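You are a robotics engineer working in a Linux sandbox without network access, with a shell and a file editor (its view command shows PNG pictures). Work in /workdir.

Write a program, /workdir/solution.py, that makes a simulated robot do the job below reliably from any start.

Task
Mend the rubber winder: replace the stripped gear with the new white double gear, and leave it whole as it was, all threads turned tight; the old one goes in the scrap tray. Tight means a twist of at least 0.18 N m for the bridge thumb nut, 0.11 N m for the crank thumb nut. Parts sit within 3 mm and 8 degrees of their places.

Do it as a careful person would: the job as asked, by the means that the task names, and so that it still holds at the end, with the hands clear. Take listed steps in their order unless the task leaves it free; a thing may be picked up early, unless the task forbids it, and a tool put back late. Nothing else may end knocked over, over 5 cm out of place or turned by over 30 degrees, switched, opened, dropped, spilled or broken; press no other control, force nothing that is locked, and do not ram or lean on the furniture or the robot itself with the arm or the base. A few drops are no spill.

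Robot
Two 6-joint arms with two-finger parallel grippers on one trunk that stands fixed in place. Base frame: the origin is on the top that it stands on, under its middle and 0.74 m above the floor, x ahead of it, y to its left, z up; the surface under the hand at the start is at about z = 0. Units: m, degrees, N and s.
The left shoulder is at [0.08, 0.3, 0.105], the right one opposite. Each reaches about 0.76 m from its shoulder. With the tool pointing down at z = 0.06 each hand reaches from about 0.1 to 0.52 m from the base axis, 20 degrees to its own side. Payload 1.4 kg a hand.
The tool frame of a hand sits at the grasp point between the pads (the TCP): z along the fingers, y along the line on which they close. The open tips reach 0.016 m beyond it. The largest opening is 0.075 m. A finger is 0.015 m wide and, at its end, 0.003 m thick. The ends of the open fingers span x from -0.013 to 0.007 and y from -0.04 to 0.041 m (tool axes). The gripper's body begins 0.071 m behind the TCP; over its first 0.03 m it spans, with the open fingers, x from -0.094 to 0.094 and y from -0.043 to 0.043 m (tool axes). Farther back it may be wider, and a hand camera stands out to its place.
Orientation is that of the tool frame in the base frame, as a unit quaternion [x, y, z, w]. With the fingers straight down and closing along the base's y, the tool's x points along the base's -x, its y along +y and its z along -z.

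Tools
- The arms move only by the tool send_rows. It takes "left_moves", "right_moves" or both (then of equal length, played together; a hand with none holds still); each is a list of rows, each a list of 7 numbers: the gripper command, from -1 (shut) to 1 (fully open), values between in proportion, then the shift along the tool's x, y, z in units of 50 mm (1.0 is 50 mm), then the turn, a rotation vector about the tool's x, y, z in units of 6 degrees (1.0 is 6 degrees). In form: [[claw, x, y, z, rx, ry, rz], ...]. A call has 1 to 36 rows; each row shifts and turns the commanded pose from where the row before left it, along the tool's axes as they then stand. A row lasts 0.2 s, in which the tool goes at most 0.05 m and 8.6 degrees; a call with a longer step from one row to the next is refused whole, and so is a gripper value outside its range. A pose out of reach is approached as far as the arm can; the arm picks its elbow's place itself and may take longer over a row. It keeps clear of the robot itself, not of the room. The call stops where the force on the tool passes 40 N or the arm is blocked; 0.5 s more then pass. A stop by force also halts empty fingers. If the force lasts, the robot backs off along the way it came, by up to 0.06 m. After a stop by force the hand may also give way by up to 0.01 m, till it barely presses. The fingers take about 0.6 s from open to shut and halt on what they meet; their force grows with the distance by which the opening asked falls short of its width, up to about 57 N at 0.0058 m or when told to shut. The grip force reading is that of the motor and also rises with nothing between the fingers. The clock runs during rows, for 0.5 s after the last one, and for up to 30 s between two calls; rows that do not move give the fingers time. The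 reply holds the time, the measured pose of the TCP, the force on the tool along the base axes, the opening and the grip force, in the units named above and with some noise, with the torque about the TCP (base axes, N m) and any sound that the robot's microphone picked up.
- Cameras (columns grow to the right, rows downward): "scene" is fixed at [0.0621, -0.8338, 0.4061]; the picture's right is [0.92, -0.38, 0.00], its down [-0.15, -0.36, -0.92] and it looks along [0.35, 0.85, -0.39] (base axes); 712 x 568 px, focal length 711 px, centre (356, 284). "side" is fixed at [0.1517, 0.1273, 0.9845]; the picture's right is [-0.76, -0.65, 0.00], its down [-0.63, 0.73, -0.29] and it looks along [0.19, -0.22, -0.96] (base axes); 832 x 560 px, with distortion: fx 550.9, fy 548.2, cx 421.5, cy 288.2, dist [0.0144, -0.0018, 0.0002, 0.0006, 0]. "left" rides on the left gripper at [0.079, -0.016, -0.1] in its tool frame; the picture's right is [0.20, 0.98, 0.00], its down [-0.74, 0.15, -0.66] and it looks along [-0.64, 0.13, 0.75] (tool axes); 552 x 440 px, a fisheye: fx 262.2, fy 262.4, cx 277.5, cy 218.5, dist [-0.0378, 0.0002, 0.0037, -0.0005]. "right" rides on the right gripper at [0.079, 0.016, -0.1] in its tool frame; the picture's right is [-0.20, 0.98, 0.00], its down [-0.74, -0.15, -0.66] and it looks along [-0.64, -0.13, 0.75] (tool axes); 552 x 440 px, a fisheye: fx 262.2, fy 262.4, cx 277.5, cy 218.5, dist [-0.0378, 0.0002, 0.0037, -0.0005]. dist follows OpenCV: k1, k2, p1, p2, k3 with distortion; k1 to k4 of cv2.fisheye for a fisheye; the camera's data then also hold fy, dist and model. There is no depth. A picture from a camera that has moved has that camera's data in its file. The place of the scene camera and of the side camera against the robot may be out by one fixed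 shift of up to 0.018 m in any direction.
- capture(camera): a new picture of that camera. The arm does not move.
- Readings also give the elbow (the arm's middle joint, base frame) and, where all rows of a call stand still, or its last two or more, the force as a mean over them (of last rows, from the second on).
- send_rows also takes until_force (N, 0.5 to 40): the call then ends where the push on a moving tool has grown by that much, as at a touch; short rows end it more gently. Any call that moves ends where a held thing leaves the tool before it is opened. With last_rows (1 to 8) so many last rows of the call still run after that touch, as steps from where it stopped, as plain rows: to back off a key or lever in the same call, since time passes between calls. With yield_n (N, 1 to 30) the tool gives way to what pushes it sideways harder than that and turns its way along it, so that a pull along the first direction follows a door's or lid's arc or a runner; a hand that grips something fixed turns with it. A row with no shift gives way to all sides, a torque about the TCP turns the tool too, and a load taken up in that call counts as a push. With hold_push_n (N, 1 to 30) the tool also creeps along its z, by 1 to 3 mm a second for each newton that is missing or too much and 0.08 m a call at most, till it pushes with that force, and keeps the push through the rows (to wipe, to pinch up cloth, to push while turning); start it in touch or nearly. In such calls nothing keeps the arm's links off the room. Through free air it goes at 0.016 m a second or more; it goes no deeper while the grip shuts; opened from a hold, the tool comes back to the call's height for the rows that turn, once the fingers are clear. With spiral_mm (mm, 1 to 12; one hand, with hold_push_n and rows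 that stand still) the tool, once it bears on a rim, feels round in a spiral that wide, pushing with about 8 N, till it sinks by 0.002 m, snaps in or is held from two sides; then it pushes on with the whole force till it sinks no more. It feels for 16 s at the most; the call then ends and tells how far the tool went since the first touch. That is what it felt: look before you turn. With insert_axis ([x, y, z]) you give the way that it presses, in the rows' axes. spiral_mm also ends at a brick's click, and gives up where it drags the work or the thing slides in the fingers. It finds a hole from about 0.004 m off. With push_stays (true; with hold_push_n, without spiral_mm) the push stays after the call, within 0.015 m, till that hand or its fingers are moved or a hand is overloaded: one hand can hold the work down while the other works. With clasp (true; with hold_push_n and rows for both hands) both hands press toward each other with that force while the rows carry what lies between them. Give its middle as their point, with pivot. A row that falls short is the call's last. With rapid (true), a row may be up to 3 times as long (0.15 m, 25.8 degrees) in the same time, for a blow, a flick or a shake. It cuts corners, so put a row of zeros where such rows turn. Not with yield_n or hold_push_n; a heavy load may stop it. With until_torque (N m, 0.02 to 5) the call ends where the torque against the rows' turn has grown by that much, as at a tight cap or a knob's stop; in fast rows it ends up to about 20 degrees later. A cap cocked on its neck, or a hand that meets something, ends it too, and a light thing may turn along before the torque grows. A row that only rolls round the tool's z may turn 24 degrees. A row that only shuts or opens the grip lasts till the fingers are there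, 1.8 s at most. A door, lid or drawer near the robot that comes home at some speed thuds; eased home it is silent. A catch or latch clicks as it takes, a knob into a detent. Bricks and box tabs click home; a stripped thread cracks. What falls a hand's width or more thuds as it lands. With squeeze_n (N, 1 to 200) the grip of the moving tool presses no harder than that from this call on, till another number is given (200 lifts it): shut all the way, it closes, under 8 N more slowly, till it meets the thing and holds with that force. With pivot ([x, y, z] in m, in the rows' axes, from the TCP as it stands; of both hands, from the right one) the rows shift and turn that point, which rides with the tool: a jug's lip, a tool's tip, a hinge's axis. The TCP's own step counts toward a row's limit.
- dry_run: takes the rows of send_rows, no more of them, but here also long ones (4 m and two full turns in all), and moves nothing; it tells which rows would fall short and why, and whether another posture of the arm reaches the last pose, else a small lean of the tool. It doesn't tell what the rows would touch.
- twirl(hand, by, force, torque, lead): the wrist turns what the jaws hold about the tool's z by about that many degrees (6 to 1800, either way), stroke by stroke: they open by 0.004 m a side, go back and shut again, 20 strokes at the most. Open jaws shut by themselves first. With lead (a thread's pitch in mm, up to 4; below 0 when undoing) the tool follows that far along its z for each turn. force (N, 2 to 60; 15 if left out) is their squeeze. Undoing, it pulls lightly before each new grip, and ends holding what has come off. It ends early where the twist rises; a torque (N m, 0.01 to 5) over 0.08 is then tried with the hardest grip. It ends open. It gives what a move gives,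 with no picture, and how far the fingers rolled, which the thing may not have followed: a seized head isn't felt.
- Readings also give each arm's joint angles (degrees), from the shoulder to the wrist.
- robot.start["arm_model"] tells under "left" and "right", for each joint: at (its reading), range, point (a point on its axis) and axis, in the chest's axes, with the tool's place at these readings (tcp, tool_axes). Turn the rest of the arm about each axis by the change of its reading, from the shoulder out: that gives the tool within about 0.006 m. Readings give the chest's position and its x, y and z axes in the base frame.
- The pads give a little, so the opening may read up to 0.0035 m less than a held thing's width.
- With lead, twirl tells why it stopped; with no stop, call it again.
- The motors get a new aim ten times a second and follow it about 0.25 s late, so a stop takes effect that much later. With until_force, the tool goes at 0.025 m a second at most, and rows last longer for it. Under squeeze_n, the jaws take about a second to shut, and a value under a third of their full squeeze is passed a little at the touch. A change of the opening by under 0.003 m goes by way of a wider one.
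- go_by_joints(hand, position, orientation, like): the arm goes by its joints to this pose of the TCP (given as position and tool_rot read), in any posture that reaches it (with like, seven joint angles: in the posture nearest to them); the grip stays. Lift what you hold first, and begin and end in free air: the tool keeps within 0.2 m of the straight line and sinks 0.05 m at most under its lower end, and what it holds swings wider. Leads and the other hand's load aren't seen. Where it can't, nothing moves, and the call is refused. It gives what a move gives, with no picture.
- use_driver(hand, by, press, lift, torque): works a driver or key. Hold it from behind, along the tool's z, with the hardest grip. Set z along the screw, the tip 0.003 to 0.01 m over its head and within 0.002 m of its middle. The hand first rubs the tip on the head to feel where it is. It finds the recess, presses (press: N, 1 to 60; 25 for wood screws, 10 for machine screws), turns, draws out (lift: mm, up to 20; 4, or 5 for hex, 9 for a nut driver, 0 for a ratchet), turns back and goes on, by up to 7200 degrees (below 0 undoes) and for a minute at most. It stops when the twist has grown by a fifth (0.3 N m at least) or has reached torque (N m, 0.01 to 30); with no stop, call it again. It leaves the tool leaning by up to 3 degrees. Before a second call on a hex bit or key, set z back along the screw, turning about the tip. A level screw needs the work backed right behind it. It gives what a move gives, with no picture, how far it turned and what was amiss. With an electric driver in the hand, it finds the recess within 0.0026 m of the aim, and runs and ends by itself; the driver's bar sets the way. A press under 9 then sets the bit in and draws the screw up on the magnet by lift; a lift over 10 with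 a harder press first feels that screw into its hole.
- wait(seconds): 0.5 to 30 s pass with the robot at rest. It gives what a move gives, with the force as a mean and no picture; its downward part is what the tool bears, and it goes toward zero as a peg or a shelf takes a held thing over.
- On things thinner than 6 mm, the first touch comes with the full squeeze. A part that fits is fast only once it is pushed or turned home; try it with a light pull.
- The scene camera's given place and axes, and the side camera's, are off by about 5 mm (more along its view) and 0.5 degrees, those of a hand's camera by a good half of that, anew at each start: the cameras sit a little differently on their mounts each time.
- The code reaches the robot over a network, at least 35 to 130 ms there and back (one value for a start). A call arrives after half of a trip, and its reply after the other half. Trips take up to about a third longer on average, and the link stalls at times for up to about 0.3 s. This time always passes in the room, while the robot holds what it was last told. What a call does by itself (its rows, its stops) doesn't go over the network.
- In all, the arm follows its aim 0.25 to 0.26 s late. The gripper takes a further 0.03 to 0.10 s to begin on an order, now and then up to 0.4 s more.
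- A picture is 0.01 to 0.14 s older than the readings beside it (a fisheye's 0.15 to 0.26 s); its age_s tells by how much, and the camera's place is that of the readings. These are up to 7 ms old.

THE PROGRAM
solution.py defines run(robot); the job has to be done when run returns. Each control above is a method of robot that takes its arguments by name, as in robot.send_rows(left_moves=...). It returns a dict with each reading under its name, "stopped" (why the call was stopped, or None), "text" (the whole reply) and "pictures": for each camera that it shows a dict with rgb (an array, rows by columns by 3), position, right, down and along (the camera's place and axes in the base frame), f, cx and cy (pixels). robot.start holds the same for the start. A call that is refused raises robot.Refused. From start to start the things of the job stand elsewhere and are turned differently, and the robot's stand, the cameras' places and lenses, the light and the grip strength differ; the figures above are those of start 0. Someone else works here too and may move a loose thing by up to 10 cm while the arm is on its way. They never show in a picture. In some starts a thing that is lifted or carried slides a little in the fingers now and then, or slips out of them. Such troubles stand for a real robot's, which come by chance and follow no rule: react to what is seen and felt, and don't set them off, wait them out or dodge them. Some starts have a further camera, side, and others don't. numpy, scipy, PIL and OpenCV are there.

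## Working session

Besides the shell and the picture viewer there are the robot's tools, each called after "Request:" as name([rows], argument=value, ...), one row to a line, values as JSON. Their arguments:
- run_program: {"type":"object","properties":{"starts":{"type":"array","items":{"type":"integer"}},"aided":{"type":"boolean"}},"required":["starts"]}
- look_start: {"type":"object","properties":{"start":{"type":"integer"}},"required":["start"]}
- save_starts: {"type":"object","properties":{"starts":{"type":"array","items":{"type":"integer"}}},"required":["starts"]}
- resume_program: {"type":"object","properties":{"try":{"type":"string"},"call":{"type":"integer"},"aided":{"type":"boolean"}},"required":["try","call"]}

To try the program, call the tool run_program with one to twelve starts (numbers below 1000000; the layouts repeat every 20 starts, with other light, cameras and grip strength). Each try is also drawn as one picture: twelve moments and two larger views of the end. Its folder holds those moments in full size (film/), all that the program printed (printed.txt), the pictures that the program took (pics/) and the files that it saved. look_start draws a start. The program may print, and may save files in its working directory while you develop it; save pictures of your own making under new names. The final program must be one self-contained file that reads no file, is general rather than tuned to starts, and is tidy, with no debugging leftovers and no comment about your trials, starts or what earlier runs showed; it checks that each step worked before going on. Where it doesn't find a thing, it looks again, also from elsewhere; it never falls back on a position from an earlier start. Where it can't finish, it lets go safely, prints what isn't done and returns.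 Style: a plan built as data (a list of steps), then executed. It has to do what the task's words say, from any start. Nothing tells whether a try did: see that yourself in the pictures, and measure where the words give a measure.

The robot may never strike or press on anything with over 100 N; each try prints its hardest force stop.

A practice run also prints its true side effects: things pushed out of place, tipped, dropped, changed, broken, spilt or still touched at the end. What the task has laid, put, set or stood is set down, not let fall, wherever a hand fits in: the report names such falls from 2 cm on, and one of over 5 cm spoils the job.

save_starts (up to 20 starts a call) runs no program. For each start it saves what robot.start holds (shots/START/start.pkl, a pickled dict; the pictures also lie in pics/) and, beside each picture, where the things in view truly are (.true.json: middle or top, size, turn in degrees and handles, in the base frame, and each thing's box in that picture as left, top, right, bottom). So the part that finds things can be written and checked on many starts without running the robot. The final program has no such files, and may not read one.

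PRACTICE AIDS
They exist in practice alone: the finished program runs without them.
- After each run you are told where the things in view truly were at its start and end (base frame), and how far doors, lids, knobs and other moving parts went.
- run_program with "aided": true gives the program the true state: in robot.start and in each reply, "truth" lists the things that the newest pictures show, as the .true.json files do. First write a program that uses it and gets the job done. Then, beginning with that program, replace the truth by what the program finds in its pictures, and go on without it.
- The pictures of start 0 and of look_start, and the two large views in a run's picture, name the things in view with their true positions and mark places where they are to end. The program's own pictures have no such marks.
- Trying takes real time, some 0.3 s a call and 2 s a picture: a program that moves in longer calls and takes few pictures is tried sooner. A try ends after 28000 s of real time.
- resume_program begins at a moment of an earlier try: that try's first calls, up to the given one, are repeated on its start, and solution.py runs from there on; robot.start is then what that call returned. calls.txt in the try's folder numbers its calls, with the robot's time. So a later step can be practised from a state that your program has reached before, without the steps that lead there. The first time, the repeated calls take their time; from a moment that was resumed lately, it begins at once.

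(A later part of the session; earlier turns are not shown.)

```bash
cd /workdir; cat src/b_view.py src/c_shape.py
```

```text
# ---------------------------------------------------------------- pictures

class View:
    """One picture of a hand camera. `pose` is the camera's pose in the winder's frame."""

    def __init__(self, picture):
        self.rgb = picture["rgb"].astype(np.float32)
        self.focal = np.array([picture["f"], picture.get("fy", picture["f"])])
        self.centre = np.array([picture["cx"], picture["cy"]]) - 0.5
        self.bend = np.r_[np.array(picture["dist"])[::-1], 1.0]
        axes = np.array([picture["right"], picture["down"], picture["along"]]).T
        self.reported = frame(Rotation.from_matrix(axes).as_matrix(), np.array(picture["position"]) * 1e3)
        self.pose = self.reported
        tone = np.sqrt(self.rgb / 255 + 0.02)
        self.slopes = [ndimage.gaussian_filter(tone, (0.9, 0.9, 0), order=order) for order in ((0, 1, 0), (1, 0, 0))]

    def project(self, points, pose=None):
        pose = self.pose if pose is None else pose
        local = (np.asarray(points, float) - pose[:3, 3]) @ pose[:3, :3]
        radius = np.hypot(local[..., 0], local[..., 1]) + 1e-9
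        angle = np.arctan2(radius, local[..., 2])
        bent = angle * np.polyval(self.bend, angle ** 2)
        return local[..., :2] * (bent / radius)[..., None] * self.focal + self.centre

    def rays(self, pixels):
        """Directions in the camera's axes."""
        plane = (pixels - self.centre) / self.focal
        bent = np.linalg.norm(plane, axis=-1, keepdims=True) + 1e-9
        angle = bent
        for _ in range(6):
            angle = bent / np.polyval(self.bend, angle ** 2)
        return np.concatenate([plane * np.sin(angle) / bent, np.cos(angle)], -1)

    def inside(self, pixels):
        rows, columns = self.rgb.shape[:2]
        in_frame = (pixels > 3).all(-1) & (pixels < [columns - 4, rows - 4]).all(-1)
        return in_frame & (np.linalg.norm(pixels - self.centre, axis=-1) < 0.49 * columns)

    def shows(self, points, bodies):
        return self.inside(self.project(points)) & in_sight(points, self.pose[:3, 3], bodies, 0.6)

    @staticmethod
    def sample(image, pixels):
        flat = pixels.reshape(-1, pixels.shape[-2], 2).astype(np.float32)
        return cv2.remap(image, flat, None, cv2.INTER_LINEAR).reshape(pixels.shape[:-1] + image.shape[2:])

    def colours(self, pixels):
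        return self.sample(self.rgb, pixels)

    @cached_property
    def grey(self):
        """The mat's colour under the camera."""
        pixels = self.project(MAT_POINTS[np.linalg.norm(MAT_POINTS[:, :2] - self.pose[:2, 3], axis=1) < 260])
        colours = self.colours(pixels[self.inside(pixels)])
        return np.median(colours[np.ptp(colours, axis=1) < 0.25 * colours.max(1)], axis=0)

    def normals(self, points, tangents, pose=None):
        """The pixels of edge points, and the directions across the edges there."""
        pixels = self.project(points, pose)
        along = self.project(points + 0.1 * tangents, pose) - pixels
        along /= np.linalg.norm(along, axis=-1, keepdims=True) + 1e-12
        return pixels, np.stack([along[..., 1], -along[..., 0]], -1)

    def edge_strength(self, pixels, normals, sign=0):
        """How much the picture changes across the normals; with a sign, only to lighter or to darker."""
        dx, dy = (self.sample(slope, pixels) for slope in self.slopes)
        nx, ny = normals[..., :1].astype(np.float32), normals[..., 1:].astype(np.float32)
        across, along = dx * nx + dy * ny, np.linalg.norm(dx * ny - dy * nx, axis=-1)
        across = sign * across.sum(-1) / np.sqrt(3) if sign else np.linalg.norm(across, axis=-1)
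        return np.maximum(across - 0.7 * along, 0)

    def nearest_edges(self, pixels, normals, reach, sign=0):
        """For each pixel, the way along its normal to the likeliest edge, and a weight from 0 to 1."""
        steps = np.arange(-reach - 0.5, reach + 0.51, 0.5)
        line = self.edge_strength(pixels[:, None] + steps[:, None] * normals[:, None], normals[:, None], sign)
        before, here, after = line[:, :-2], line[:, 1:-1], line[:, 2:]
        ways = steps[1:-1] + 0.25 * (before - after) / np.minimum(before - 2 * here + after, -1e-9)
        weights = np.where((here >= before) & (here > after), here / (here + 0.02), 0)
        pick = np.arange(len(pixels)), (weights * np.exp(-0.5 * (steps[1:-1] / reach) ** 2)).argmax(1)
        return np.where(weights[pick] > 0, ways[pick], 0), weights[pick]

    def windows(self, colour, cell, half):
        """Coarse maps of the edges of eight directions and of a colour, as a window round each cell."""
        dx, dy = self.slopes
        across = np.array([np.linalg.norm(dx * np.cos(angle) + dy * np.sin(angle), axis=-1) for angle in np.arange(8) * np.pi / 8])
        strength = np.maximum(across - 0.7 * np.roll(across, 4, 0), 0)
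        maps = np.vstack([ndimage.maximum_filter(strength / (strength + 0.02), (1, 2 * cell - 1, 2 * cell - 1)),
                          colour(self.rgb / self.grey)[None]]).astype(np.float32)
        maps = np.pad(maps[:, ::cell, ::cell], ((0, 0), (half, half + 1), (half, half + 1)))
        return np.lib.stride_tricks.sliding_window_view(maps, (2 * half + 1,) * 2, (1, 2))

    def mat_lines(self):
        """Pixels on thin light lines over grey ground, with the lines' directions and weights."""
        tone = np.log(self.rgb.mean(2) + 10)
        dx, dy, dxx, dxy, dyy = (ndimage.gaussian_filter(tone, 1.0, order=order)
                                 for order in ((0, 1), (1, 0), (0, 2), (1, 1), (2, 0)))
        spread = np.hypot((dxx - dyy) / 2, dxy)
        across, along = (dxx + dyy) / 2 - spread, (dxx + dyy) / 2 + spread
        angle = 0.5 * np.arctan2(2 * dxy, dxx - dyy) + np.pi / 2
        normal = np.stack([np.cos(angle), np.sin(angle)], -1)
        offset = normal * (-(dx * normal[..., 0] + dy * normal[..., 1]) / np.minimum(across, -1e-6))[..., None]
        soft, soft_tone = cv2.GaussianBlur(self.rgb, (0, 0), 1.5), ndimage.gaussian_filter(tone, 1.5)
        grey = ndimage.maximum_filter(np.ptp(soft, axis=2) / (soft.max(2) + 5), 5) < 0.3
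        even = ndimage.maximum_filter(soft_tone, 7) - ndimage.minimum_filter(soft_tone, 7) < 0.22
        line = (np.abs(offset) < 0.55).all(-1) & (across < -0.005) & (np.abs(along) < -0.5 * across)
        found = ndimage.binary_erosion(np.ones_like(line), iterations=3) & line & grey & even & (soft.max(2) > 35)
        pixels = np.argwhere(found)[:, ::-1] + offset[found]
        return pixels, normal[found][:, ::-1] * [-1, 1], np.minimum(-across[found] / 0.03, 1)

    def fit_to_mat(self, guess, anchor):
        """The camera's pose from the mat's grid, or None. The grid repeats, so the square is chosen
        in which `anchor`, a point in the camera's axes, comes nearest to where `guess` has it."""
        pixels, tangents, weights = self.mat_lines()
        rotation, place = guess[:3, :3], guess[:3, 3].copy()
        rays = self.rays(pixels)
        planes = np.cross(rays, self.rays(pixels + tangents))
        planes /= np.linalg.norm(planes, axis=1, keepdims=True)
        weights = weights * (rays @ rotation[2] < -0.35)
        if np.count_nonzero(weights) < 200:
            return None
        for slack in np.radians([8, 8, 5, 4, 3, 3, 2, 2, 2]):
            turned = planes @ rotation.T
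            runs = (np.abs(turned[:, 1]) < np.abs(turned[:, 0])).astype(int)
            miss = turned[np.arange(len(runs)), runs]
            slope = np.cross(turned, np.eye(3)[runs])
            rotation = turn(-solve_weighted(slope, miss, weights / (1 + (miss / slack) ** 2) ** 2)) @ rotation
        keep = (weights > 0) & (np.abs(miss) < np.radians(12)) & (rays @ rotation[2] < -0.35)
        rays, weights, runs = rays[keep], weights[keep], runs[keep]
        fits = [self.settle_on_grid(rays, weights, runs, start, place) for start in (rotation, guess[:3, :3])]
        pose, share, count = max(fits, key=lambda fit: fit[1])
        if share < 0.55 or count < 40:
            return None
        off = apply(pose, anchor) - apply(guess, anchor)
        pose[:2, 3] -= np.round(off[:2] / GRID_STEP) * GRID_STEP
        return pose

    def settle_on_grid(self, rays, weights, runs, rotation, place):
        """Puts rays onto the grid's lines, which run along the axes `runs`. Gives the camera's pose,
        the share of the rays that fit, and their number in the poorer of the two directions."""
        each, cuts = np.arange(len(rays)), 1 - runs
        sight = rays @ rotation.T
        heights = np.maximum(place[2] - MAT_Z + np.arange(-30, 30.1, 0.5), 40)
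        waves = np.exp(2j * np.pi / GRID_STEP * np.outer(heights, sight[each, cuts] / -sight[:, 2]))
        sums = waves @ (np.eye(2)[cuts] * (weights * sight[:, 2] ** 4)[:, None])
        best = np.abs(sums).sum(1).argmax()
        place = np.r_[GRID_ORIGIN - np.angle(sums[best]) / (2 * np.pi) * GRID_STEP, heights[best] + MAT_Z]
        run_axis, cut_axis = np.eye(3)[runs], np.eye(3)[cuts]
        for slack in (4, 3, 2, 1.5, 1, 0.8, 0.6, 0.5, 0.5, 0.5):
            sight = rays @ rotation.T
            hits = place + sight * ((MAT_Z - place[2]) / sight[:, 2:])
            on_line = hits - cut_axis * wrap(hits[each, cuts] - GRID_ORIGIN[cuts], GRID_STEP)[:, None]
            plane = np.cross(run_axis, on_line - place)
            distance = np.linalg.norm(plane, axis=1)
            scale = self.focal[0] / distance
            miss = (plane * sight).sum(1) * scale
            slope = np.hstack([np.cross(run_axis, sight), np.cross(sight, plane)]) * scale[:, None]
            near = weights * (distance < 320)
            trust = near * np.minimum(1, (200 / distance) ** 2) / (1 + (miss / slack) ** 2) ** 2
            step = -solve_weighted(slope, miss, trust)
            place, rotation = place + step[:3], turn(step[3:]) @ rotation
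        fitting = near * (np.abs(miss) < 0.7)
        count = min(np.count_nonzero(fitting[runs == axis]) for axis in (0, 1))
        return frame(rotation, place), fitting.sum() / (near.sum() + 1e-9), count


def solve_weighted(slope, miss, weights):
    weighted = slope.T * weights
    return np.linalg.solve(weighted @ slope + 1e-6 * np.eye(slope.shape[1]), weighted @ miss)


def trace(corners, step=0.7):
    """Points along a chain of straight lines, as rows of a point and the line's direction."""
    rows = []
    for a, b in zip(corners[:-1], corners[1:]):
        length = np.linalg.norm(b - a)
        count = max(1, round(length / step))
        rows += [np.r_[a + (b - a) * (k + 0.5) / count, (b - a) / length] for k in range(count)]
    return np.array(rows)


# The outline of a finger as its camera sees it, in tool axes, with y counted from the finger's pad.
FINGER_OUTLINE = np.array([[6.0, 14.2, -27.9], [5.9, 7.6, -11.9], [6.0, 2.6, 15.3], [5.7, 0, 15.0],
                           [-5.1, 0, 14.4], [-19.1, 0.2, -0.4], [-31.6, 1.0, -15.5]])
TIP = 15.3


def fit_mount(view, mount, opening):
    """Corrects where the camera sits on the tool, from the open fingers' outlines against the mat."""
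    finger = FINGER_OUTLINE + [0, opening / 2, 0]
    points, tangents = np.hsplit(np.vstack([trace(finger), trace(finger[::-1] * [1, -1, 1])]), 2)
    steps = np.arange(-7, 7.1, 0.7)
    shifts = np.stack(np.meshgrid(steps, steps, steps[2:-2:2]), -1).reshape(-1, 3) @ mount[:3, :3].T
    normals = view.normals(points, tangents, mount)[1]
    strength = view.edge_strength(view.project(points[::2] - shifts[:, None], mount), normals[::2], -1)
    mount = at(*shifts[(strength / (strength + 0.02)).mean(1).argmax()]) @ mount
    for reach in (2.5, 2, 1.5, 1.5, 1.5):
        pixels, normals = view.normals(points, tangents, mount)
        miss, weights = view.nearest_edges(pixels, normals, reach, -1)
        slope = np.stack([((view.project(points - 0.1 * axis, mount) - pixels) * normals).sum(1) / 0.1
                          for axis in np.eye(3)], 1)
        weights = weights / (1 + (miss / (0.4 * reach)) ** 2)
        mount = at(*solve_weighted(slope, miss, weights)) @ mount
    return mount, weights.mean()


# ---------------------------------------------------------------- shapes

def circle(radius, x=0.0, y=0.0):
    angles = np.linspace(0, 2 * np.pi, 16 if radius < 6 else 32, endpoint=False)
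    return np.c_[np.cos(angles), np.sin(angles)] * radius + [x, y]


def box(half_x, half_y, y=0.0, corner=0.0):
    angles = np.radians(np.add.outer([0, 90, 180, 270], [0, 30, 60, 90] if corner else [45])).ravel()
    sides = np.repeat([[1, 1], [-1, 1], [-1, -1], [1, -1]], len(angles) // 4, axis=0)
    return sides * [half_x - corner, half_y - corner] + np.c_[np.cos(angles), np.sin(angles)] * corner + [0, y]


def teeth(count, first=0.0):
    """The outline of a gear of module 2, with a tooth at the angle `first`."""
    tooth = np.array([[-2.4, -1.65], [-0.3, -1.35], [1.6, -0.55], [1.6, 0.55], [-0.3, 1.35], [-2.4, 1.65]])
    angles = np.radians(first + 360 * np.arange(count) / count)
    corners = np.outer(np.exp(1j * angles), (tooth + [count, 0]) @ [1, 1j]).ravel()
    return np.c_[corners.real, corners.imag]


def lightening_holes():
    return [circle(4.75, 17.4 * np.cos(angle), 17.4 * np.sin(angle)) for angle in np.radians(np.arange(30, 360, 60))]


class Prism:
    """An upright piece of a part: an outline between two heights, with holes through it."""

    def __init__(self, outline, low, high, *holes):
        hull = ConvexHull(outline)
        self.corners, self.low, self.high = outline[hull.vertices], low, high
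        sides = np.insert(hull.equations, 2, 0, axis=1)
        sides[:, 3] += 1.5 * (len(self.corners) < len(outline))
        self.faces = np.vstack([sides, [0, 0, 1, -high], [0, 0, -1, low]])
        self.ends = [np.vstack([self.ring(line, z) for line in (outline, *holes)]) for z in (low, high)]
        self.rims = [self.ring(self.corners, z) for z in (low, high)]
        self.uprights = np.array([trace(np.array([[*corner, low], [*corner, high]]), 1.0) for corner in self.corners])

    @staticmethod
    def ring(line, height):
        return trace(np.insert(np.vstack([line, line[:1]]), 2, height, axis=1), 1.0)

    def edges(self, eye):
        """The edges that face an eye, as rows of a point and a direction."""
        def facing(points, ways):
            return ways[:, 1] * (eye[0] - points[:, 0]) > ways[:, 0] * (eye[1] - points[:, 1])

        sides = facing(self.corners, np.roll(self.corners, -1, 0) - self.corners)
        ends = [end if shows else rim[facing(rim[:, :3], rim[:, 3:])]
                for end, rim, shows in zip(self.ends, self.rims, (eye[2] < self.low, eye[2] > self.high))]
        return np.vstack([*ends, *self.uprights[sides != np.roll(sides, 1)]])


def span(points, ways, faces, margin):
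    """Where lines enter and leave a convex body that is given by its faces and grown by `margin`."""
    rate = ways @ faces[:, :3].T
    crossing = (margin - points @ faces[:, :3].T - faces[:, 3]) / np.where(np.abs(rate) < 1e-9, 1e-9, rate)
    return np.where(rate <= -1e-9, crossing, -np.inf).max(-1), np.where(rate > -1e-9, crossing, np.inf).min(-1)


def in_sight(points, eye, bodies, margin):
    """Which of the points none of the bodies hides from the eye."""
    free, middle = np.ones(len(points), bool), points.sum(0, keepdims=True) / max(1, len(points))
    size = np.linalg.norm(points - middle, axis=1).max(initial=0)

    def hidden(places, faces, grown):
        enters, leaves = span(places, eye - places, faces, grown)
        return np.maximum(enters, 0) < np.minimum(leaves, 1)

    for body in bodies:
        if hidden(middle, body, size + margin)[0]:
            free &= ~hidden(points, body, margin)
    return free


def headroom(points, bodies, margin):
    """How far the bodies may sink before they come within `margin` of one of the points."""
    spans = [span(points, UP, faces, margin) for faces in bodies]
    return min(enters[enters < leaves].min(initial=np.inf) for enters, leaves in spans)


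def placed(faces, pose):
    normals = faces[:, :3] @ pose[:3, :3].T
    return np.c_[normals, faces[:, 3] - normals @ pose[:3, 3]]


FINGER_CORNERS = np.array([[6, 0, TIP], [6, 2.6, TIP], [-5.1, 0, TIP], [-5.1, 2.6, TIP], [6, 7.6, -12], [6, 28, -60],
                           [6, 0, -60], [-70, 0, -60], [-70, 28, -60]])
FINGER = np.unique(ConvexHull(FINGER_CORNERS).equations.round(6), axis=0)
PALM = [Prism(box(46, 70), -110, -68), Prism(box(30, 16) + [64, 16], -130, -88), Prism(box(42, 42), -260, -110)]
PALM_RIMS = np.vstack([piece.rims[1][:, :3] for piece in PALM])


def fingers(tool, opening):
    return [placed(FINGER * [1, side, 1, 1], tool @ at(0, side * opening / 2, 0)) for side in (1, -1)]


def underside(tool, opening):
    """The height of the gripper's lowest corner, with some room to spare under the palm."""
    corners = FINGER_CORNERS + [0, opening / 2, 0]
    return min(apply(tool, np.vstack([corners, corners * [1, -1, 1]]))[:, 2].min(), apply(tool, PALM_RIMS)[:, 2].min() - 8)


def around(reach, step):
    return np.arange(-round(reach / step), round(reach / step) + 1) * step


def combinations(*ranges):
    return np.stack(np.meshgrid(*ranges, indexing="ij"), -1).reshape(-1, len(ranges))


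class Shape:
    """What a part looks like; its first piece is the main one. The origin is the middle of the underside.
    A sight is a picture together with the bodies that may hide the part in it."""

    def __init__(self, colour, *pieces):
        self.colour, self.pieces = colour, pieces
        self.rims = np.vstack([rim[::4, :3] for piece in pieces for rim in piece.rims])
        self.middle = (self.rims.min(0) + self.rims.max(0)) / 2
        self.radius = np.linalg.norm(self.rims - self.middle, axis=1).max()
        rim = (pieces[0].rims[0][::3, :3] + pieces[0].rims[1][::3, :3]) / 2
        self.flesh = (rim - rim.mean(0)) * 0.78 + rim.mean(0)

    def bodies(self, pose):
        return [placed(piece.faces, pose) for piece in self.pieces]

    def lowest(self, pose):
        """The height of the lowest point; the edges that show lie a little inside the rounded rims."""
        return (apply(pose, self.rims)[:, 2] - self.rims[:, 2].min()).min()

    def edges(self, view, bodies, pose, count=None):
        """The edges that show in a picture, as points and directions in the part's axes; at most `count`."""
        eye = apply(inverse(pose), view.pose[:3, 3])
        edges = [piece.edges(eye) for piece in self.pieces]
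        stride = int(np.ceil(sum(map(len, edges)) / count)) if count else 1
        edges = np.vstack([rows[::stride] for rows in edges])
        edges = edges[in_sight(edges[:, :3], eye, [piece.faces for piece in self.pieces], -0.2)]
        edges = edges[view.shows(apply(pose, edges[:, :3]), bodies)]
        return edges[:, :3], edges[:, 3:]

    def coloured(self, view, bodies, pose):
        """The share of the main piece that shows the part's colour, or None if too little of it is in sight."""
        points = apply(pose, self.flesh)
        seen = view.shows(points, bodies)
        return float(self.colour(view.colours(view.project(points[seen])) / view.grey).mean()) if seen.mean() > 0.25 else None

    def fit(self, sights, pose, about, spreads, reaches=(0,) * 6):
        """Fits a pose to the edges in the sights, by shifts along and turns about the axes of `about`.
        `spreads` are the amounts to be expected, and up to `reaches` all amounts are tried first.
        Also gives, for each sight, the share of the edges that show."""
        tries = combinations(*map(around, reaches, [0.8] * 3 + [45 / self.radius] * 3))
        poses, merits = shifted(pose, about, tries), np.zeros(len(tries))
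        turns = np.swapaxes(poses[:, :3, :3], 1, 2)
        for view, bodies in sights:
            points, ways = self.edges(view, bodies, pose, 260)
            if len(points) > 15:
                strength = view.edge_strength(*view.normals(points @ turns + poses[:, None, :3, 3], ways @ turns))
                merits += (strength / (strength + 0.015)).mean(1)
        amounts, free = tries[merits.argmax()] * merits.any(), np.flatnonzero(spreads)
        for step, reach in enumerate((2.5, 2, 1.5, 1.5, 1.2, 1.2)):
            now, *beside = shifted(pose, about, amounts + np.vstack([np.zeros(6), 0.02 * np.eye(6)[free]]))
            if step % 3 == 0:
                edges = [self.edges(view, bodies, now) for view, bodies in sights]
            slopes, misses, trusts = [np.eye(len(free))], [-amounts[free]], [np.array(spreads, float)[free] ** -2]
            shares = np.zeros(len(sights))
            for index, ((view, _), (points, ways)) in enumerate(zip(sights, edges)):
                if len(points) >= 20:
                    pixels, normals = view.normals(apply(now, points), ways @ now[:3, :3].T)
                    miss, weights = view.nearest_edges(pixels, normals, reach)
                    slopes.append(np.stack([((view.project(apply(other, points)) - pixels) * normals).sum(1)
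                                            for other in beside], 1) / 0.02)
                    misses.append(miss)
                    trusts.append(weights / (1 + (miss / (0.4 * reach)) ** 2) * 80 / len(points))
                    shares[index] = (np.minimum(1, 4 * weights) * (np.abs(miss) < 0.7)).mean()
            amounts[free] += solve_weighted(np.vstack(slopes), np.concatenate(misses), np.concatenate(trusts))
        return shifted(pose, about, amounts), shares

    def tumble(self, sights, guess, ground):
        """Poses above the ground, turned any way and with their middle near `guess`, that roughly fit the sights."""
        cell, half = int(np.clip(round(self.radius / 16), 1, 3)), 20
        offsets = combinations(*[around(10 + 4 * cell, 1.0 + 0.5 * cell)] * 3)
        maps = [view.windows(self.colour, cell, half) for view, _ in sights]
        shifts = [np.clip(np.round((view.project(guess + offsets) - view.project(guess)) / cell).astype(int) + half,
                          0, 2 * half).T for view, _ in sights]

        def tried(pose):
            merits = np.zeros(len(offsets))
            for (view, bodies), windows, (across, down) in zip(sights, maps, shifts):
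                points, ways = self.edges(view, bodies[:2], pose, 200)
                if len(points) > 15:
                    pixels, normals = view.normals(apply(pose, points), ways @ pose[:3, :3].T)
                    kinds = np.round(np.arctan2(normals[:, 1], normals[:, 0]) * 8 / np.pi).astype(int) % 8
                    flesh = np.clip(view.project(apply(pose, self.flesh)), 0, np.array(view.rgb.shape[1::-1]) - 1)
                    (x, y), (u, v) = (np.round(each / cell).astype(int).T for each in (pixels, flesh))
                    merits += (windows[kinds, y, x].mean(0) + 0.3 * windows[8, v, u].mean(0))[down, across]
            merits *= offsets[:, 2] > ground - 1.5 - self.lowest(pose)
            return merits.max(), at(*offsets[merits.argmax()]) @ pose

        random = np.random.default_rng(0)
        turns = [at(0, 0, 0, yaw)[:3, :3] @ flip for yaw in range(0, 360, 10) for flip in (np.eye(3), np.diag([-1, 1, -1]))]
        turns += list(Rotation.from_quat(random.normal(size=(300, 4))).as_matrix())
        found = [tried(frame(rotation, guess - rotation @ self.middle)) for rotation in turns]
        for spread in (12, 7, 4):
            found = sorted(found, key=lambda each: -each[0])[:10]
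            found += [tried(shifted(pose, pose @ at(*self.middle), np.r_[0, 0, 0, random.normal(0, spread, 3)]))
                      for _, pose in found * 10]
        return [pose for _, pose in sorted(found, key=lambda each: -each[0])[:8]]


# Colours are judged as multiples of the mat's grey.

def hue(red_low, red_high, blue_low, blue_high, light_low=0.0, light_high=99.0):
    def test(rgb):
        red, green, blue = np.moveaxis(rgb, -1, 0) + 0.02
        return ((red > red_low * green) & (red < red_high * green) & (blue > blue_low * green)
                & (blue < blue_high * green) & (green > light_low) & (green < light_high))
    return test


WHITE, BLACK = hue(0.8, 1.25, 0.75, 1.25, 1.2), hue(0.6, 1.6, 0.6, 1.5, 0, 0.72)
STEEL, RED = hue(0.7, 2.5, 0.6, 1.4), hue(1.3, 9, 0.7, 1.5)
BRASS, TAN = hue(1.05, 1.9, 0, 0.7, 0.25), hue(1.08, 1.6, 0.35, 0.82, 0.4)


def double_gear(colour):
    return Shape(colour, Prism(teeth(30, 6), 0.5, 7.95, circle(3), *lightening_holes()), Prism(teeth(10), 7.5, 19.9, circle(3)))


def thumb_nut(colour, radius):
    return Shape(colour, Prism(circle(radius), 5.2, 13.9, circle(3.1)), Prism(circle(6.5), 0, 5.7, circle(3.1)))


SPACER = Shape(STEEL, Prism(circle(6.55), 0.7, 9.3), Prism(circle(2.9), 0, 10))
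DRIVE_GEAR = Shape(BLACK, Prism(teeth(30, 6), 11.7, 17.95, *lightening_holes()), Prism(circle(6), 0, 12.2, circle(3.1)),
                   Prism(circle(8.7), 18.3, 29.1), Prism(circle(6.4), 29.1, 35.8), Prism(box(5, 5), 35.8, 57.9, circle(3.1)))
BRIDGE = Shape(RED, Prism(box(18, 90, 0, 8), 0, 4.95, circle(7.3, 0, -29), *(circle(3.1, 0, y) for y in (77, 51, 11, -77))))
CRANK = Shape(STEEL, Prism(np.vstack([circle(10.1)[16:], [10.1, 0], circle(7, 0, 50.5)[:17]]), 18.5, 25, box(5.05, 5.05)),
              Prism(circle(10.1), 0, 24.9), Prism(circle(7.5, 0, 50.5), 31.3, 48.3), Prism(circle(5.5, 0, 50.5), 48.3, 51))
TRAY = Shape(BRASS, Prism(box(49.5, 64.5, 0, 6), 1.5, 23.8, box(45.5, 60.5, 0, 3)))

# The winder's frame: deck, plate, blocks, posts, axles and pinion. And the mat with its pegs and blocks.
FRAME = Shape(RED, Prism(box(30.1, 90.1, 0, 5), 48.5, 52.6), Prism(box(50.1, 95.1), 10.1, 17.7),
              Prism(box(30, 8, 79), 17.7, 48), Prism(box(30, 8, -79), 17.7, 48),
              *(Prism(circle(radius, 0, y), 53, top) for y, radius, top in (
                  (76, 5.7, 83.5), (76, 3, 105), (-78, 5.7, 83.5), (-78, 3, 105), (50, 11, 61), (50, 7, 83),
                  (50, 3, 91), (10, 3, 91), (-30, 3, 132))))
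PEGS = Shape(TAN, *(Prism(circle(4, x, y), 9, 21) for x, y in ((-30, 170), (-40, -190), (90, 170), (90, 240), (90, 290))),
             *(Prism(box(half, 4, y) + [x, 0], 9, top) for x, y, half, top in (
                 (-30, 218.5, 10, 27), (160, 60, 14, 20), (160, -60, 14, 20))))
MAT = Shape(STEEL, Prism(box(180, 430) + [40, 0], 0, MAT_Z))
```

```bash
cd /workdir; cat src/e_part.py src/f_bench.py
```

```text
# ---------------------------------------------------------------- the parts

FINGERTIP = np.array([0, 0, TIP])
PLAY = 14
TURNS = (0, 30, -30, 60, -60, 90, -90)


class Part:
    """A thing on the table. `home` is its place at the start and `pose` where it is thought to be.

    Each of its `holds` is a height on its axis, its width there and how far the fingertips go past.
    The usual grip is at the first, with the tool at a yaw of `heading` to the part and leaning by `lean`;
    a turn by `period` (0: any turn) leaves that grip as it was. Going down onto the winder, the part's
    underside meets the first pin at the height `first` and a close fit at `snug`; where it sticks, it
    is rocked by `rock` degrees."""

    def __init__(self, name, shape, home=np.eye(4), holds=(), heading=0, lean=0, period=0, first=0, snug=0, rock=0, twist=0):
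        self.name, self.shape, self.home, self.pose, self.lost = name, shape, home, home, False
        self.holds, self.heading, self.lean, self.period = holds, heading, lean, period
        self.first, self.snug, self.rock, self.twist = first, snug or first, rock, twist
        self.width = holds[0][1] if holds else 0

    @property
    def on_winder(self):
        off = self.pose[:3, 3] - self.home[:3, 3]
        return bool(self.first) and not self.lost and np.hypot(*off[:2]) < 6 and off[2] > -4 and tilt_of(self.pose) < 12

    @property
    def middle(self):
        return apply(self.pose, self.shape.middle)

    def grip(self, spin, hold=None, lean=None):
        """A tool pose in the part's axes; if nothing else is asked, the usual grip nearest to the yaw `spin`."""
        if hold is None:
            hold, lean = self.holds[0], self.lean
            spin += wrap(self.heading - spin, self.period) if self.period else 0
        return tool_at(0, 0, hold[0], spin, lean) @ at(0, 0, hold[2] - TIP)

    def is_usual(self, grip):
        off = gap(self.grip(yaw_of(grip)) @ at(*FINGERTIP), grip @ at(*FINGERTIP))
        return np.linalg.norm(off[:3]) < 9.5 and np.degrees(np.linalg.norm(off[3:])) < 16

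    def tool_for(self, grip, width):
        """The tool's pose for a grip, raised as far as the ground under the part asks."""
        tool, ground = self.pose @ grip, self.shape.lowest(self.pose)
        ground = min(ground, MAT_Z) if self.shape is BRIDGE else ground
        return raised(tool, max(0.0, ground + 0.8 - underside(tool, width + PLAY)))

    def grips(self, bearing):
        """The grips for the part as it lies, each with its hold: the usual ones, then those that let
        it be set most nearly upright."""
        for turned in TURNS:
            yield self.grip(bearing + turned - yaw_of(self.pose)), self.holds[0]
        others = []
        for (rank, hold), spin, lean in product(enumerate(self.holds), range(0, 360, 10), range(-180, 180, 10)):
            grip = self.grip(spin, hold, lean)
            tool = self.pose @ grip
            effort = (2 * max(0, abs(lean) - 40) + 0.5 * (180 - tilt_of(tool)) + 150 * abs(tool[2, 1]) + 12 * rank
                      + 0.15 * abs(wrap(yaw_of(tool) - bearing)) + 25 * max(0.0, -tool[2, 0]))
            others.append((effort, grip, hold))
        yield from (each[1:] for each in sorted(others, key=lambda each: each[0]))


def make_parts():
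    gear = dict(home=at(0, 10, 53), holds=[(14, 22.5, 4), (4, 63, 5)], heading=72, lean=8, period=36, first=91, rock=8)
    brass = dict(holds=[(9.5, 26, 6)], first=105, twist=0.33)
    parts = [Part("crank nut", thumb_nut(BLACK, 10.85), at(0, -30, 116), [(9.5, 22, 6)], first=132, twist=0.24),
             Part("left nut", thumb_nut(BRASS, 12.78), at(0, 76, 88.5), **brass),
             Part("right nut", thumb_nut(BRASS, 12.78), at(0, -78, 88.5), **brass),
             Part("crank", CRANK, at(0, -30, 89.7), [(11, 20, 2), (7, 20, 4)], 90, 17, 360, first=132, snug=111, rock=2.5),
             Part("bridge", BRIDGE, at(0, -1, 83.5), [(2.5, 36, 8.5)], 90, 8, 360, first=132, snug=105, rock=0.5),
             Part("spacer", SPACER, at(0, 10, 73), [(5, 13.5, 2.5)], 70, 6, first=91),
             Part("drive gear", DRIVE_GEAR, at(0, -30, 53), [(22, 17, 2), (33, 15.5, 4), (46, 13, 4), (15, 63, 5)],
                  20, 15, 180, first=132, rock=8),
             Part("old gear", double_gear(TAN), **gear),
             Part("new gear", double_gear(WHITE), **gear),
             Part("tray", TRAY, at(-30, 330, MAT_Z), period=180),
             Part("frame", FRAME, period=360),
             Part("pegs", PEGS)]
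    return {part.name: part for part in parts}

# ---------------------------------------------------------------- finding things

def reddish(rgb):
    red, green, blue = np.moveaxis(rgb, -1, 0)
    return (red > 1.7 * green) & (red > 1.5 * blue) & (green < 1.45 * blue + 8) & (red > 45)


def find_winder(view):
    """The grid square, as a shift, in which the red bridge and deck cover most red pixels."""
    pixels = np.argwhere(reddish(view.rgb)[::2, ::2])[:, ::-1] * 2.0
    sight = view.rays(pixels) @ view.pose[:3, :3].T
    sight = sight[sight[:, 2] < -0.4]
    shifts = combinations(np.arange(-8, 9), np.arange(-12, 13)) * GRID_STEP
    covered = np.zeros((len(shifts), len(sight)), bool)
    for z, half_width in ((88.5, 18), (83.5, 18), (53, 31), (48, 31)):
        hits = view.pose[:2, 3] + sight[:, :2] * (z - view.pose[2, 3]) / sight[:, 2:]
        covered |= (np.abs(hits - shifts[:, None] - [0, -1]) < [half_width + 1, 91]).all(-1)
    counts = covered.sum(1)
    return shifts[counts.argmax()] if counts.max() > max(300, 0.6 * len(sight)) else None


class Bench:
    """What is known of the things on the mat, and the ways of finding them and getting round them."""
    LOOKOUTS = combinations([-90, 90], [-330, -200, -70, 70, 200, 330], [MAT_Z])
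    ARM_FOOT = np.array([[x, y, 115.0] for radius in (24, 48, 72) for x, y in circle(radius)])

    def __init__(self, robot):
        self.right, self.left = Hand(robot, "right"), Hand(robot, "left")
        self.parts = make_parts()
        new_gear, crank = self.parts["new gear"], self.parts["crank"]
        new_gear.pose, new_gear.lost = at(-55, -160, MAT_Z), True
        crank.pose = shifted(crank.home, crank.home, [0, 0, 0, -2, 0, 0])
        self.views = []

    def lying(self, *but):
        return [part for part in self.parts.values() if part not in (self.right.load, self.left.load, *but)]

    def obstacles(self, *but):
        """Points on all that stands about; a lost part counts where it was last."""
        return np.vstack([self.ARM_FOOT + self.right.foot, self.ARM_FOOT + self.left.foot]
                         + [apply(part.pose, part.shape.rims) for part in self.lying(*but)])

    def sight(self, view, part):
        """A picture with the bodies that may hide a part in it: first the fingers, then the rest."""
        others = [other for other in self.lying(part) if not other.lost and other.shape is not TRAY]
        return view, view.fingers + [body for other in others for body in other.shape.bodies(other.pose)]

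    def look(self, hand):
        view = hand.look()
        if view.placed:
            self.views = self.views[-7:] + [view]
            if np.linalg.norm(hand.pose[:2, 3]) < 110:
                self.follow_winder(view)
        return view

    def travel(self, hand, goal, height):
        """Goes over all that is in the way to where lowering the shoulder by `height` leads to `goal`."""
        start, end, obstacles, joints = hand.pose, raised(goal, height), self.obstacles(), hand.joints
        count = int(max(np.linalg.norm((end - start)[:2, 3]) / 24, abs(yaw_of(end) - yaw_of(start)) / 7,
                        abs(tilt_of(end) - tilt_of(start)) / 7, 1))
        poses = [between(start, end, k / count) for k in range(count + 1)]
        heights = []
        for pose in poses:
            near = obstacles[np.linalg.norm(obstacles[:, :2] - pose[:2, 3], axis=1) < 170 + 2 * (180 - tilt_of(pose))]
            rise = 0.0
            for _ in range(3):
                joints = hand.joints_for(raised(pose, rise), joints)
                tool = hand.pose_at(joints)
                sunk = MAT_Z + 10 - hand.load.shape.lowest(tool @ hand.grasp) if hand.load else 0.0
                rise += max(0.0, sunk, -headroom(near, hand.bodies(tool), 14))
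            heights.append(pose[2, 3] + rise)
        heights = np.minimum(np.maximum.accumulate(heights), np.maximum.accumulate(heights[::-1])[::-1])
        heights = ndimage.maximum_filter1d(heights, 3)
        hand.hover(goal, height, *(raised(pose, z - pose[2, 3]) for pose, z in zip(poses, heights)))

    def peer(self, hand, place, turned=0, height=80):
        """Takes a picture past the open jaws from about `height` above a place."""
        bearing, distance = hand.bearing(place)
        tool = at(*hand.foot[:2], place[2] + height, bearing) @ tool_at(np.clip(distance, 190, 420), 0, 0, turned)
        hand.jaw_rows(75)
        self.travel(hand, raised(tool, max(0.0, -headroom(self.obstacles(), hand.bodies(tool), 35))), 0)
        return self.look(hand)

    def match(self, view, part, pose, reach=4.0, swing=6):
        """The part's pose near the given one and at its height, or None if the picture does not show it."""
        swing *= bool(part.period) or tilt_of(pose) > 10
        spreads, reaches = [reach / 2, reach / 2, 0, 0, 0, swing / 2], [reach, reach, 0, 0, 0, swing]
        return self.judged([self.sight(view, part)], part, pose, at(*pose[:3, 3]), spreads, reaches)

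    def match_on_pin(self, view, part, pose, reach=4.5):
        """Likewise for a part on its pin, whose height is in doubt."""
        pose, swing = at(*part.home[:2, 3], pose[2, 3], yaw_of(pose)), 6 * bool(part.period)
        spreads, reaches = [0.2, 0.2, 3, 1, 0.5, swing / 2], [0, 0, reach, 2 * (part.shape is CRANK), 0, swing]
        return self.judged([self.sight(view, part)], part, pose, pose, spreads, reaches)

    def judged(self, sights, part, *how):
        """Fits the part to the sights, and gives its pose if edges and colour bear that out."""
        pose, shares = part.shape.fit(sights, *how)
        colours = [part.shape.coloured(*sight, pose) for sight in sights]
        colour = max((each for each in colours if each is not None), default=1.0)
        share = np.sort(shares)[-2:].min()
        self.right.note("match", part=part.name, at=pose, score=share, colour=colour)
        return pose if share > 0.4 and colour > 0.5 or share > 0.6 and colour > 0.15 else None

    def follow_winder(self, view):
        """The winder stands loose: where it has been pushed, all places on it move along."""
        winder = self.parts["frame"]
        pose = self.match(view, winder, winder.pose, 2.4, 1)
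        if pose is not None and (np.abs(gap(winder.pose, pose)[[0, 1, 5]]) > [0.7, 1.6, 0.007]).any():
            shift, winder.pose = pose @ inverse(winder.pose), pose
            self.right.note("say", text=f"WINDER {pose[:2, 3]} {yaw_of(pose):.2f}")
            for part in self.parts.values():
                part.pose = shift @ part.pose if part.on_winder else part.pose
                part.home = shift @ part.home

    def sightings(self, view, part):
        """Places where a picture shows edges that nothing known accounts for, each with a merit
        that grows with how much of the part's colour is there."""
        eye, known = view.pose[:3, 3], np.zeros(view.rgb.shape[:2], np.uint8)
        for other in [each for each in self.lying() if not each.lost] + [Part("mat", MAT)]:
            points = apply(other.pose, other.shape.edges(*self.sight(view, other), other.pose)[0])
            known[tuple(np.round(view.project(points)).astype(int).T[::-1])] = 1
        strange = (np.linalg.norm(view.slopes, axis=(0, 3)) > 0.022) & (cv2.dilate(known, np.ones((7, 7))) == 0)
        cell, lift = 2.0, min(part.shape.middle[2], 12)
        xs, ys = np.arange(-220, 200, cell), np.arange(-480, 460, cell)
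        points = combinations(xs, ys, [MAT_Z + lift])
        seen = view.inside(view.project(points)) & (np.linalg.norm(points - eye, axis=1) < 2.0 * eye[2])
        seen[seen] = in_sight(points[seen], eye, view.fingers, 3.0)
        pixels, size = view.project(points).reshape(len(xs), len(ys), 2), min(part.shape.radius, 40) / cell
        seen = seen.reshape(len(xs), len(ys))
        edges = ndimage.gaussian_filter(view.sample(strange.astype(np.float32), pixels) * seen, 0.7 * size)
        colour = part.shape.colour(view.colours(pixels) / view.grey) * seen * 1.0
        colour = ndimage.gaussian_filter(colour, 0.5 * size) - ndimage.gaussian_filter(colour, 1.5 * size)
        merits = np.sqrt(edges) * (0.15 + np.maximum(colour, 0))
        found = []
        for index in np.flatnonzero((merits > 0.03) & (merits == ndimage.maximum_filter(merits, int(size) + 3))):
            way = points[index] - eye
            spans = [span(eye, way, faces, 0) for faces in self.sight(view, part)[1][2:]]
            first = min([enters for enters, leaves in spans if 0 < enters < leaves] + [1 - lift / way[2]])
            found.append((merits.flat[index], eye + way * (first + lift / way[2])))
        return found

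    def inspect(self, hand, part, guess):
        """Looks at a place from three sides, and gives the part's pose there, however it lies, or None."""
        part.pose = at(*guess - part.shape.middle)
        views = [self.peer(hand, guess, turned) for turned in (60, 0, -60)]
        sights = [self.sight(view, part) for view in views if view.placed]
        return self.locate(sights, part, guess) if len(sights) > 1 else None

    def locate(self, sights, part, guess):
        shape, fits, anyhow = part.shape, [], [2, 2, 2, 6, 6, 6]
        ground = MAT_Z if guess[0] > -125 and abs(guess[1]) < 415 else 0.0
        for pose in shape.tumble(sights, guess, ground):
            pose = shape.fit(sights, pose, pose @ at(*shape.middle), anyhow)[0]
            if part.rock > 5:
                pose = shape.fit(sights, pose, pose, [1, 1, 1, 2, 2, 90], [0, 0, 0, 0, 0, 90])[0]
            fits.append(shape.fit(sights, pose, pose @ at(*shape.middle), anyhow, [1.6, 1.6, 1.6, 0, 0, 0]))
        pose = max(fits, key=lambda fit: fit[1].sum() * (shape.lowest(fit[0]) > ground - 2.5))[0]
        if shape in (SPACER, BRIDGE) and tilt_of(pose) > 90:
            pose = shifted(pose, pose @ at(*shape.middle), [0, 0, 0, 0, 180, 0])
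        if tilt_of(pose) < 5 and abs(pose[2, 3] - MAT_Z) < 3:
            pose, anyhow = at(*pose[:2, 3], MAT_Z, yaw_of(pose)), [2, 2, 0, 0, 0, 3]
        pose = self.judged(sights, part, pose, pose @ at(*shape.middle), anyhow)
        if pose is None or shape.lowest(pose) < ground - 2.5:
            return None
        middle = apply(pose, shape.middle)
        taken = any(np.linalg.norm(other.middle - middle) < 7 for other in self.lying(part) if other.holds and not other.lost)
        return None if taken else pose

    def seek(self, hand, part):
        """Looks for a part from one place after another, beginning where it was last."""
        last, part.lost, tried = part.pose, True, []
        near = np.r_[part.middle[:2], MAT_Z]
        on_pin = part.first and np.linalg.norm((last - part.home)[:2, 3]) < 25
        found = [(1.0, apply(raised(part.home, 8), part.shape.middle))] if on_pin else []
        lookouts = [place for place in self.LOOKOUTS if hand.bearing(place)[1] < 560]
        for place in [near] + sorted(lookouts, key=lambda place: np.linalg.norm(place - near)):
            for turned in (-50, 50):
                found += self.sightings(self.peer(hand, place, turned, 130), part)
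            for _ in range(2):
                found = [each for each in found if all(np.linalg.norm(each[1] - other) > 16 for other in tried)]
                if found:
                    tried.append(max(found, key=lambda each: each[0] / (200 + np.linalg.norm(each[1] - near)))[1])
                    self.right.note("say", text=f"INSPECT {part.name} {tried[-1]} of {[(round(m, 2), *p.round()) for m, p in sorted(found, key=lambda e: -e[0])[:4]]}".replace("np.float64", ""))
                    pose = self.inspect(hand, part, tried[-1])
                    if pose is not None:
                        part.pose, part.lost, self.views = pose, False, []
                        return
        raise Trouble(f"the {part.name} is not to be found")

    def take_stock(self, hand):
        """Seeks each loose part that the last pictures should have shown in its place but did not."""
        for part in self.lying():
            if part.holds and not part.on_winder and not part.lost:
                views = [view for view in self.views if np.linalg.norm(view.pose[:3, 3] - part.middle) < 270
                         and view.shows(apply(part.pose, part.shape.flesh), self.sight(view, part)[1]).mean() > 0.7]
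                if views and all(self.match(view, part, part.pose) is None for view in views[-2:]):
                    self.right.note("say", text=f"MISSING {part.name}")
                    self.seek(hand, part)
```

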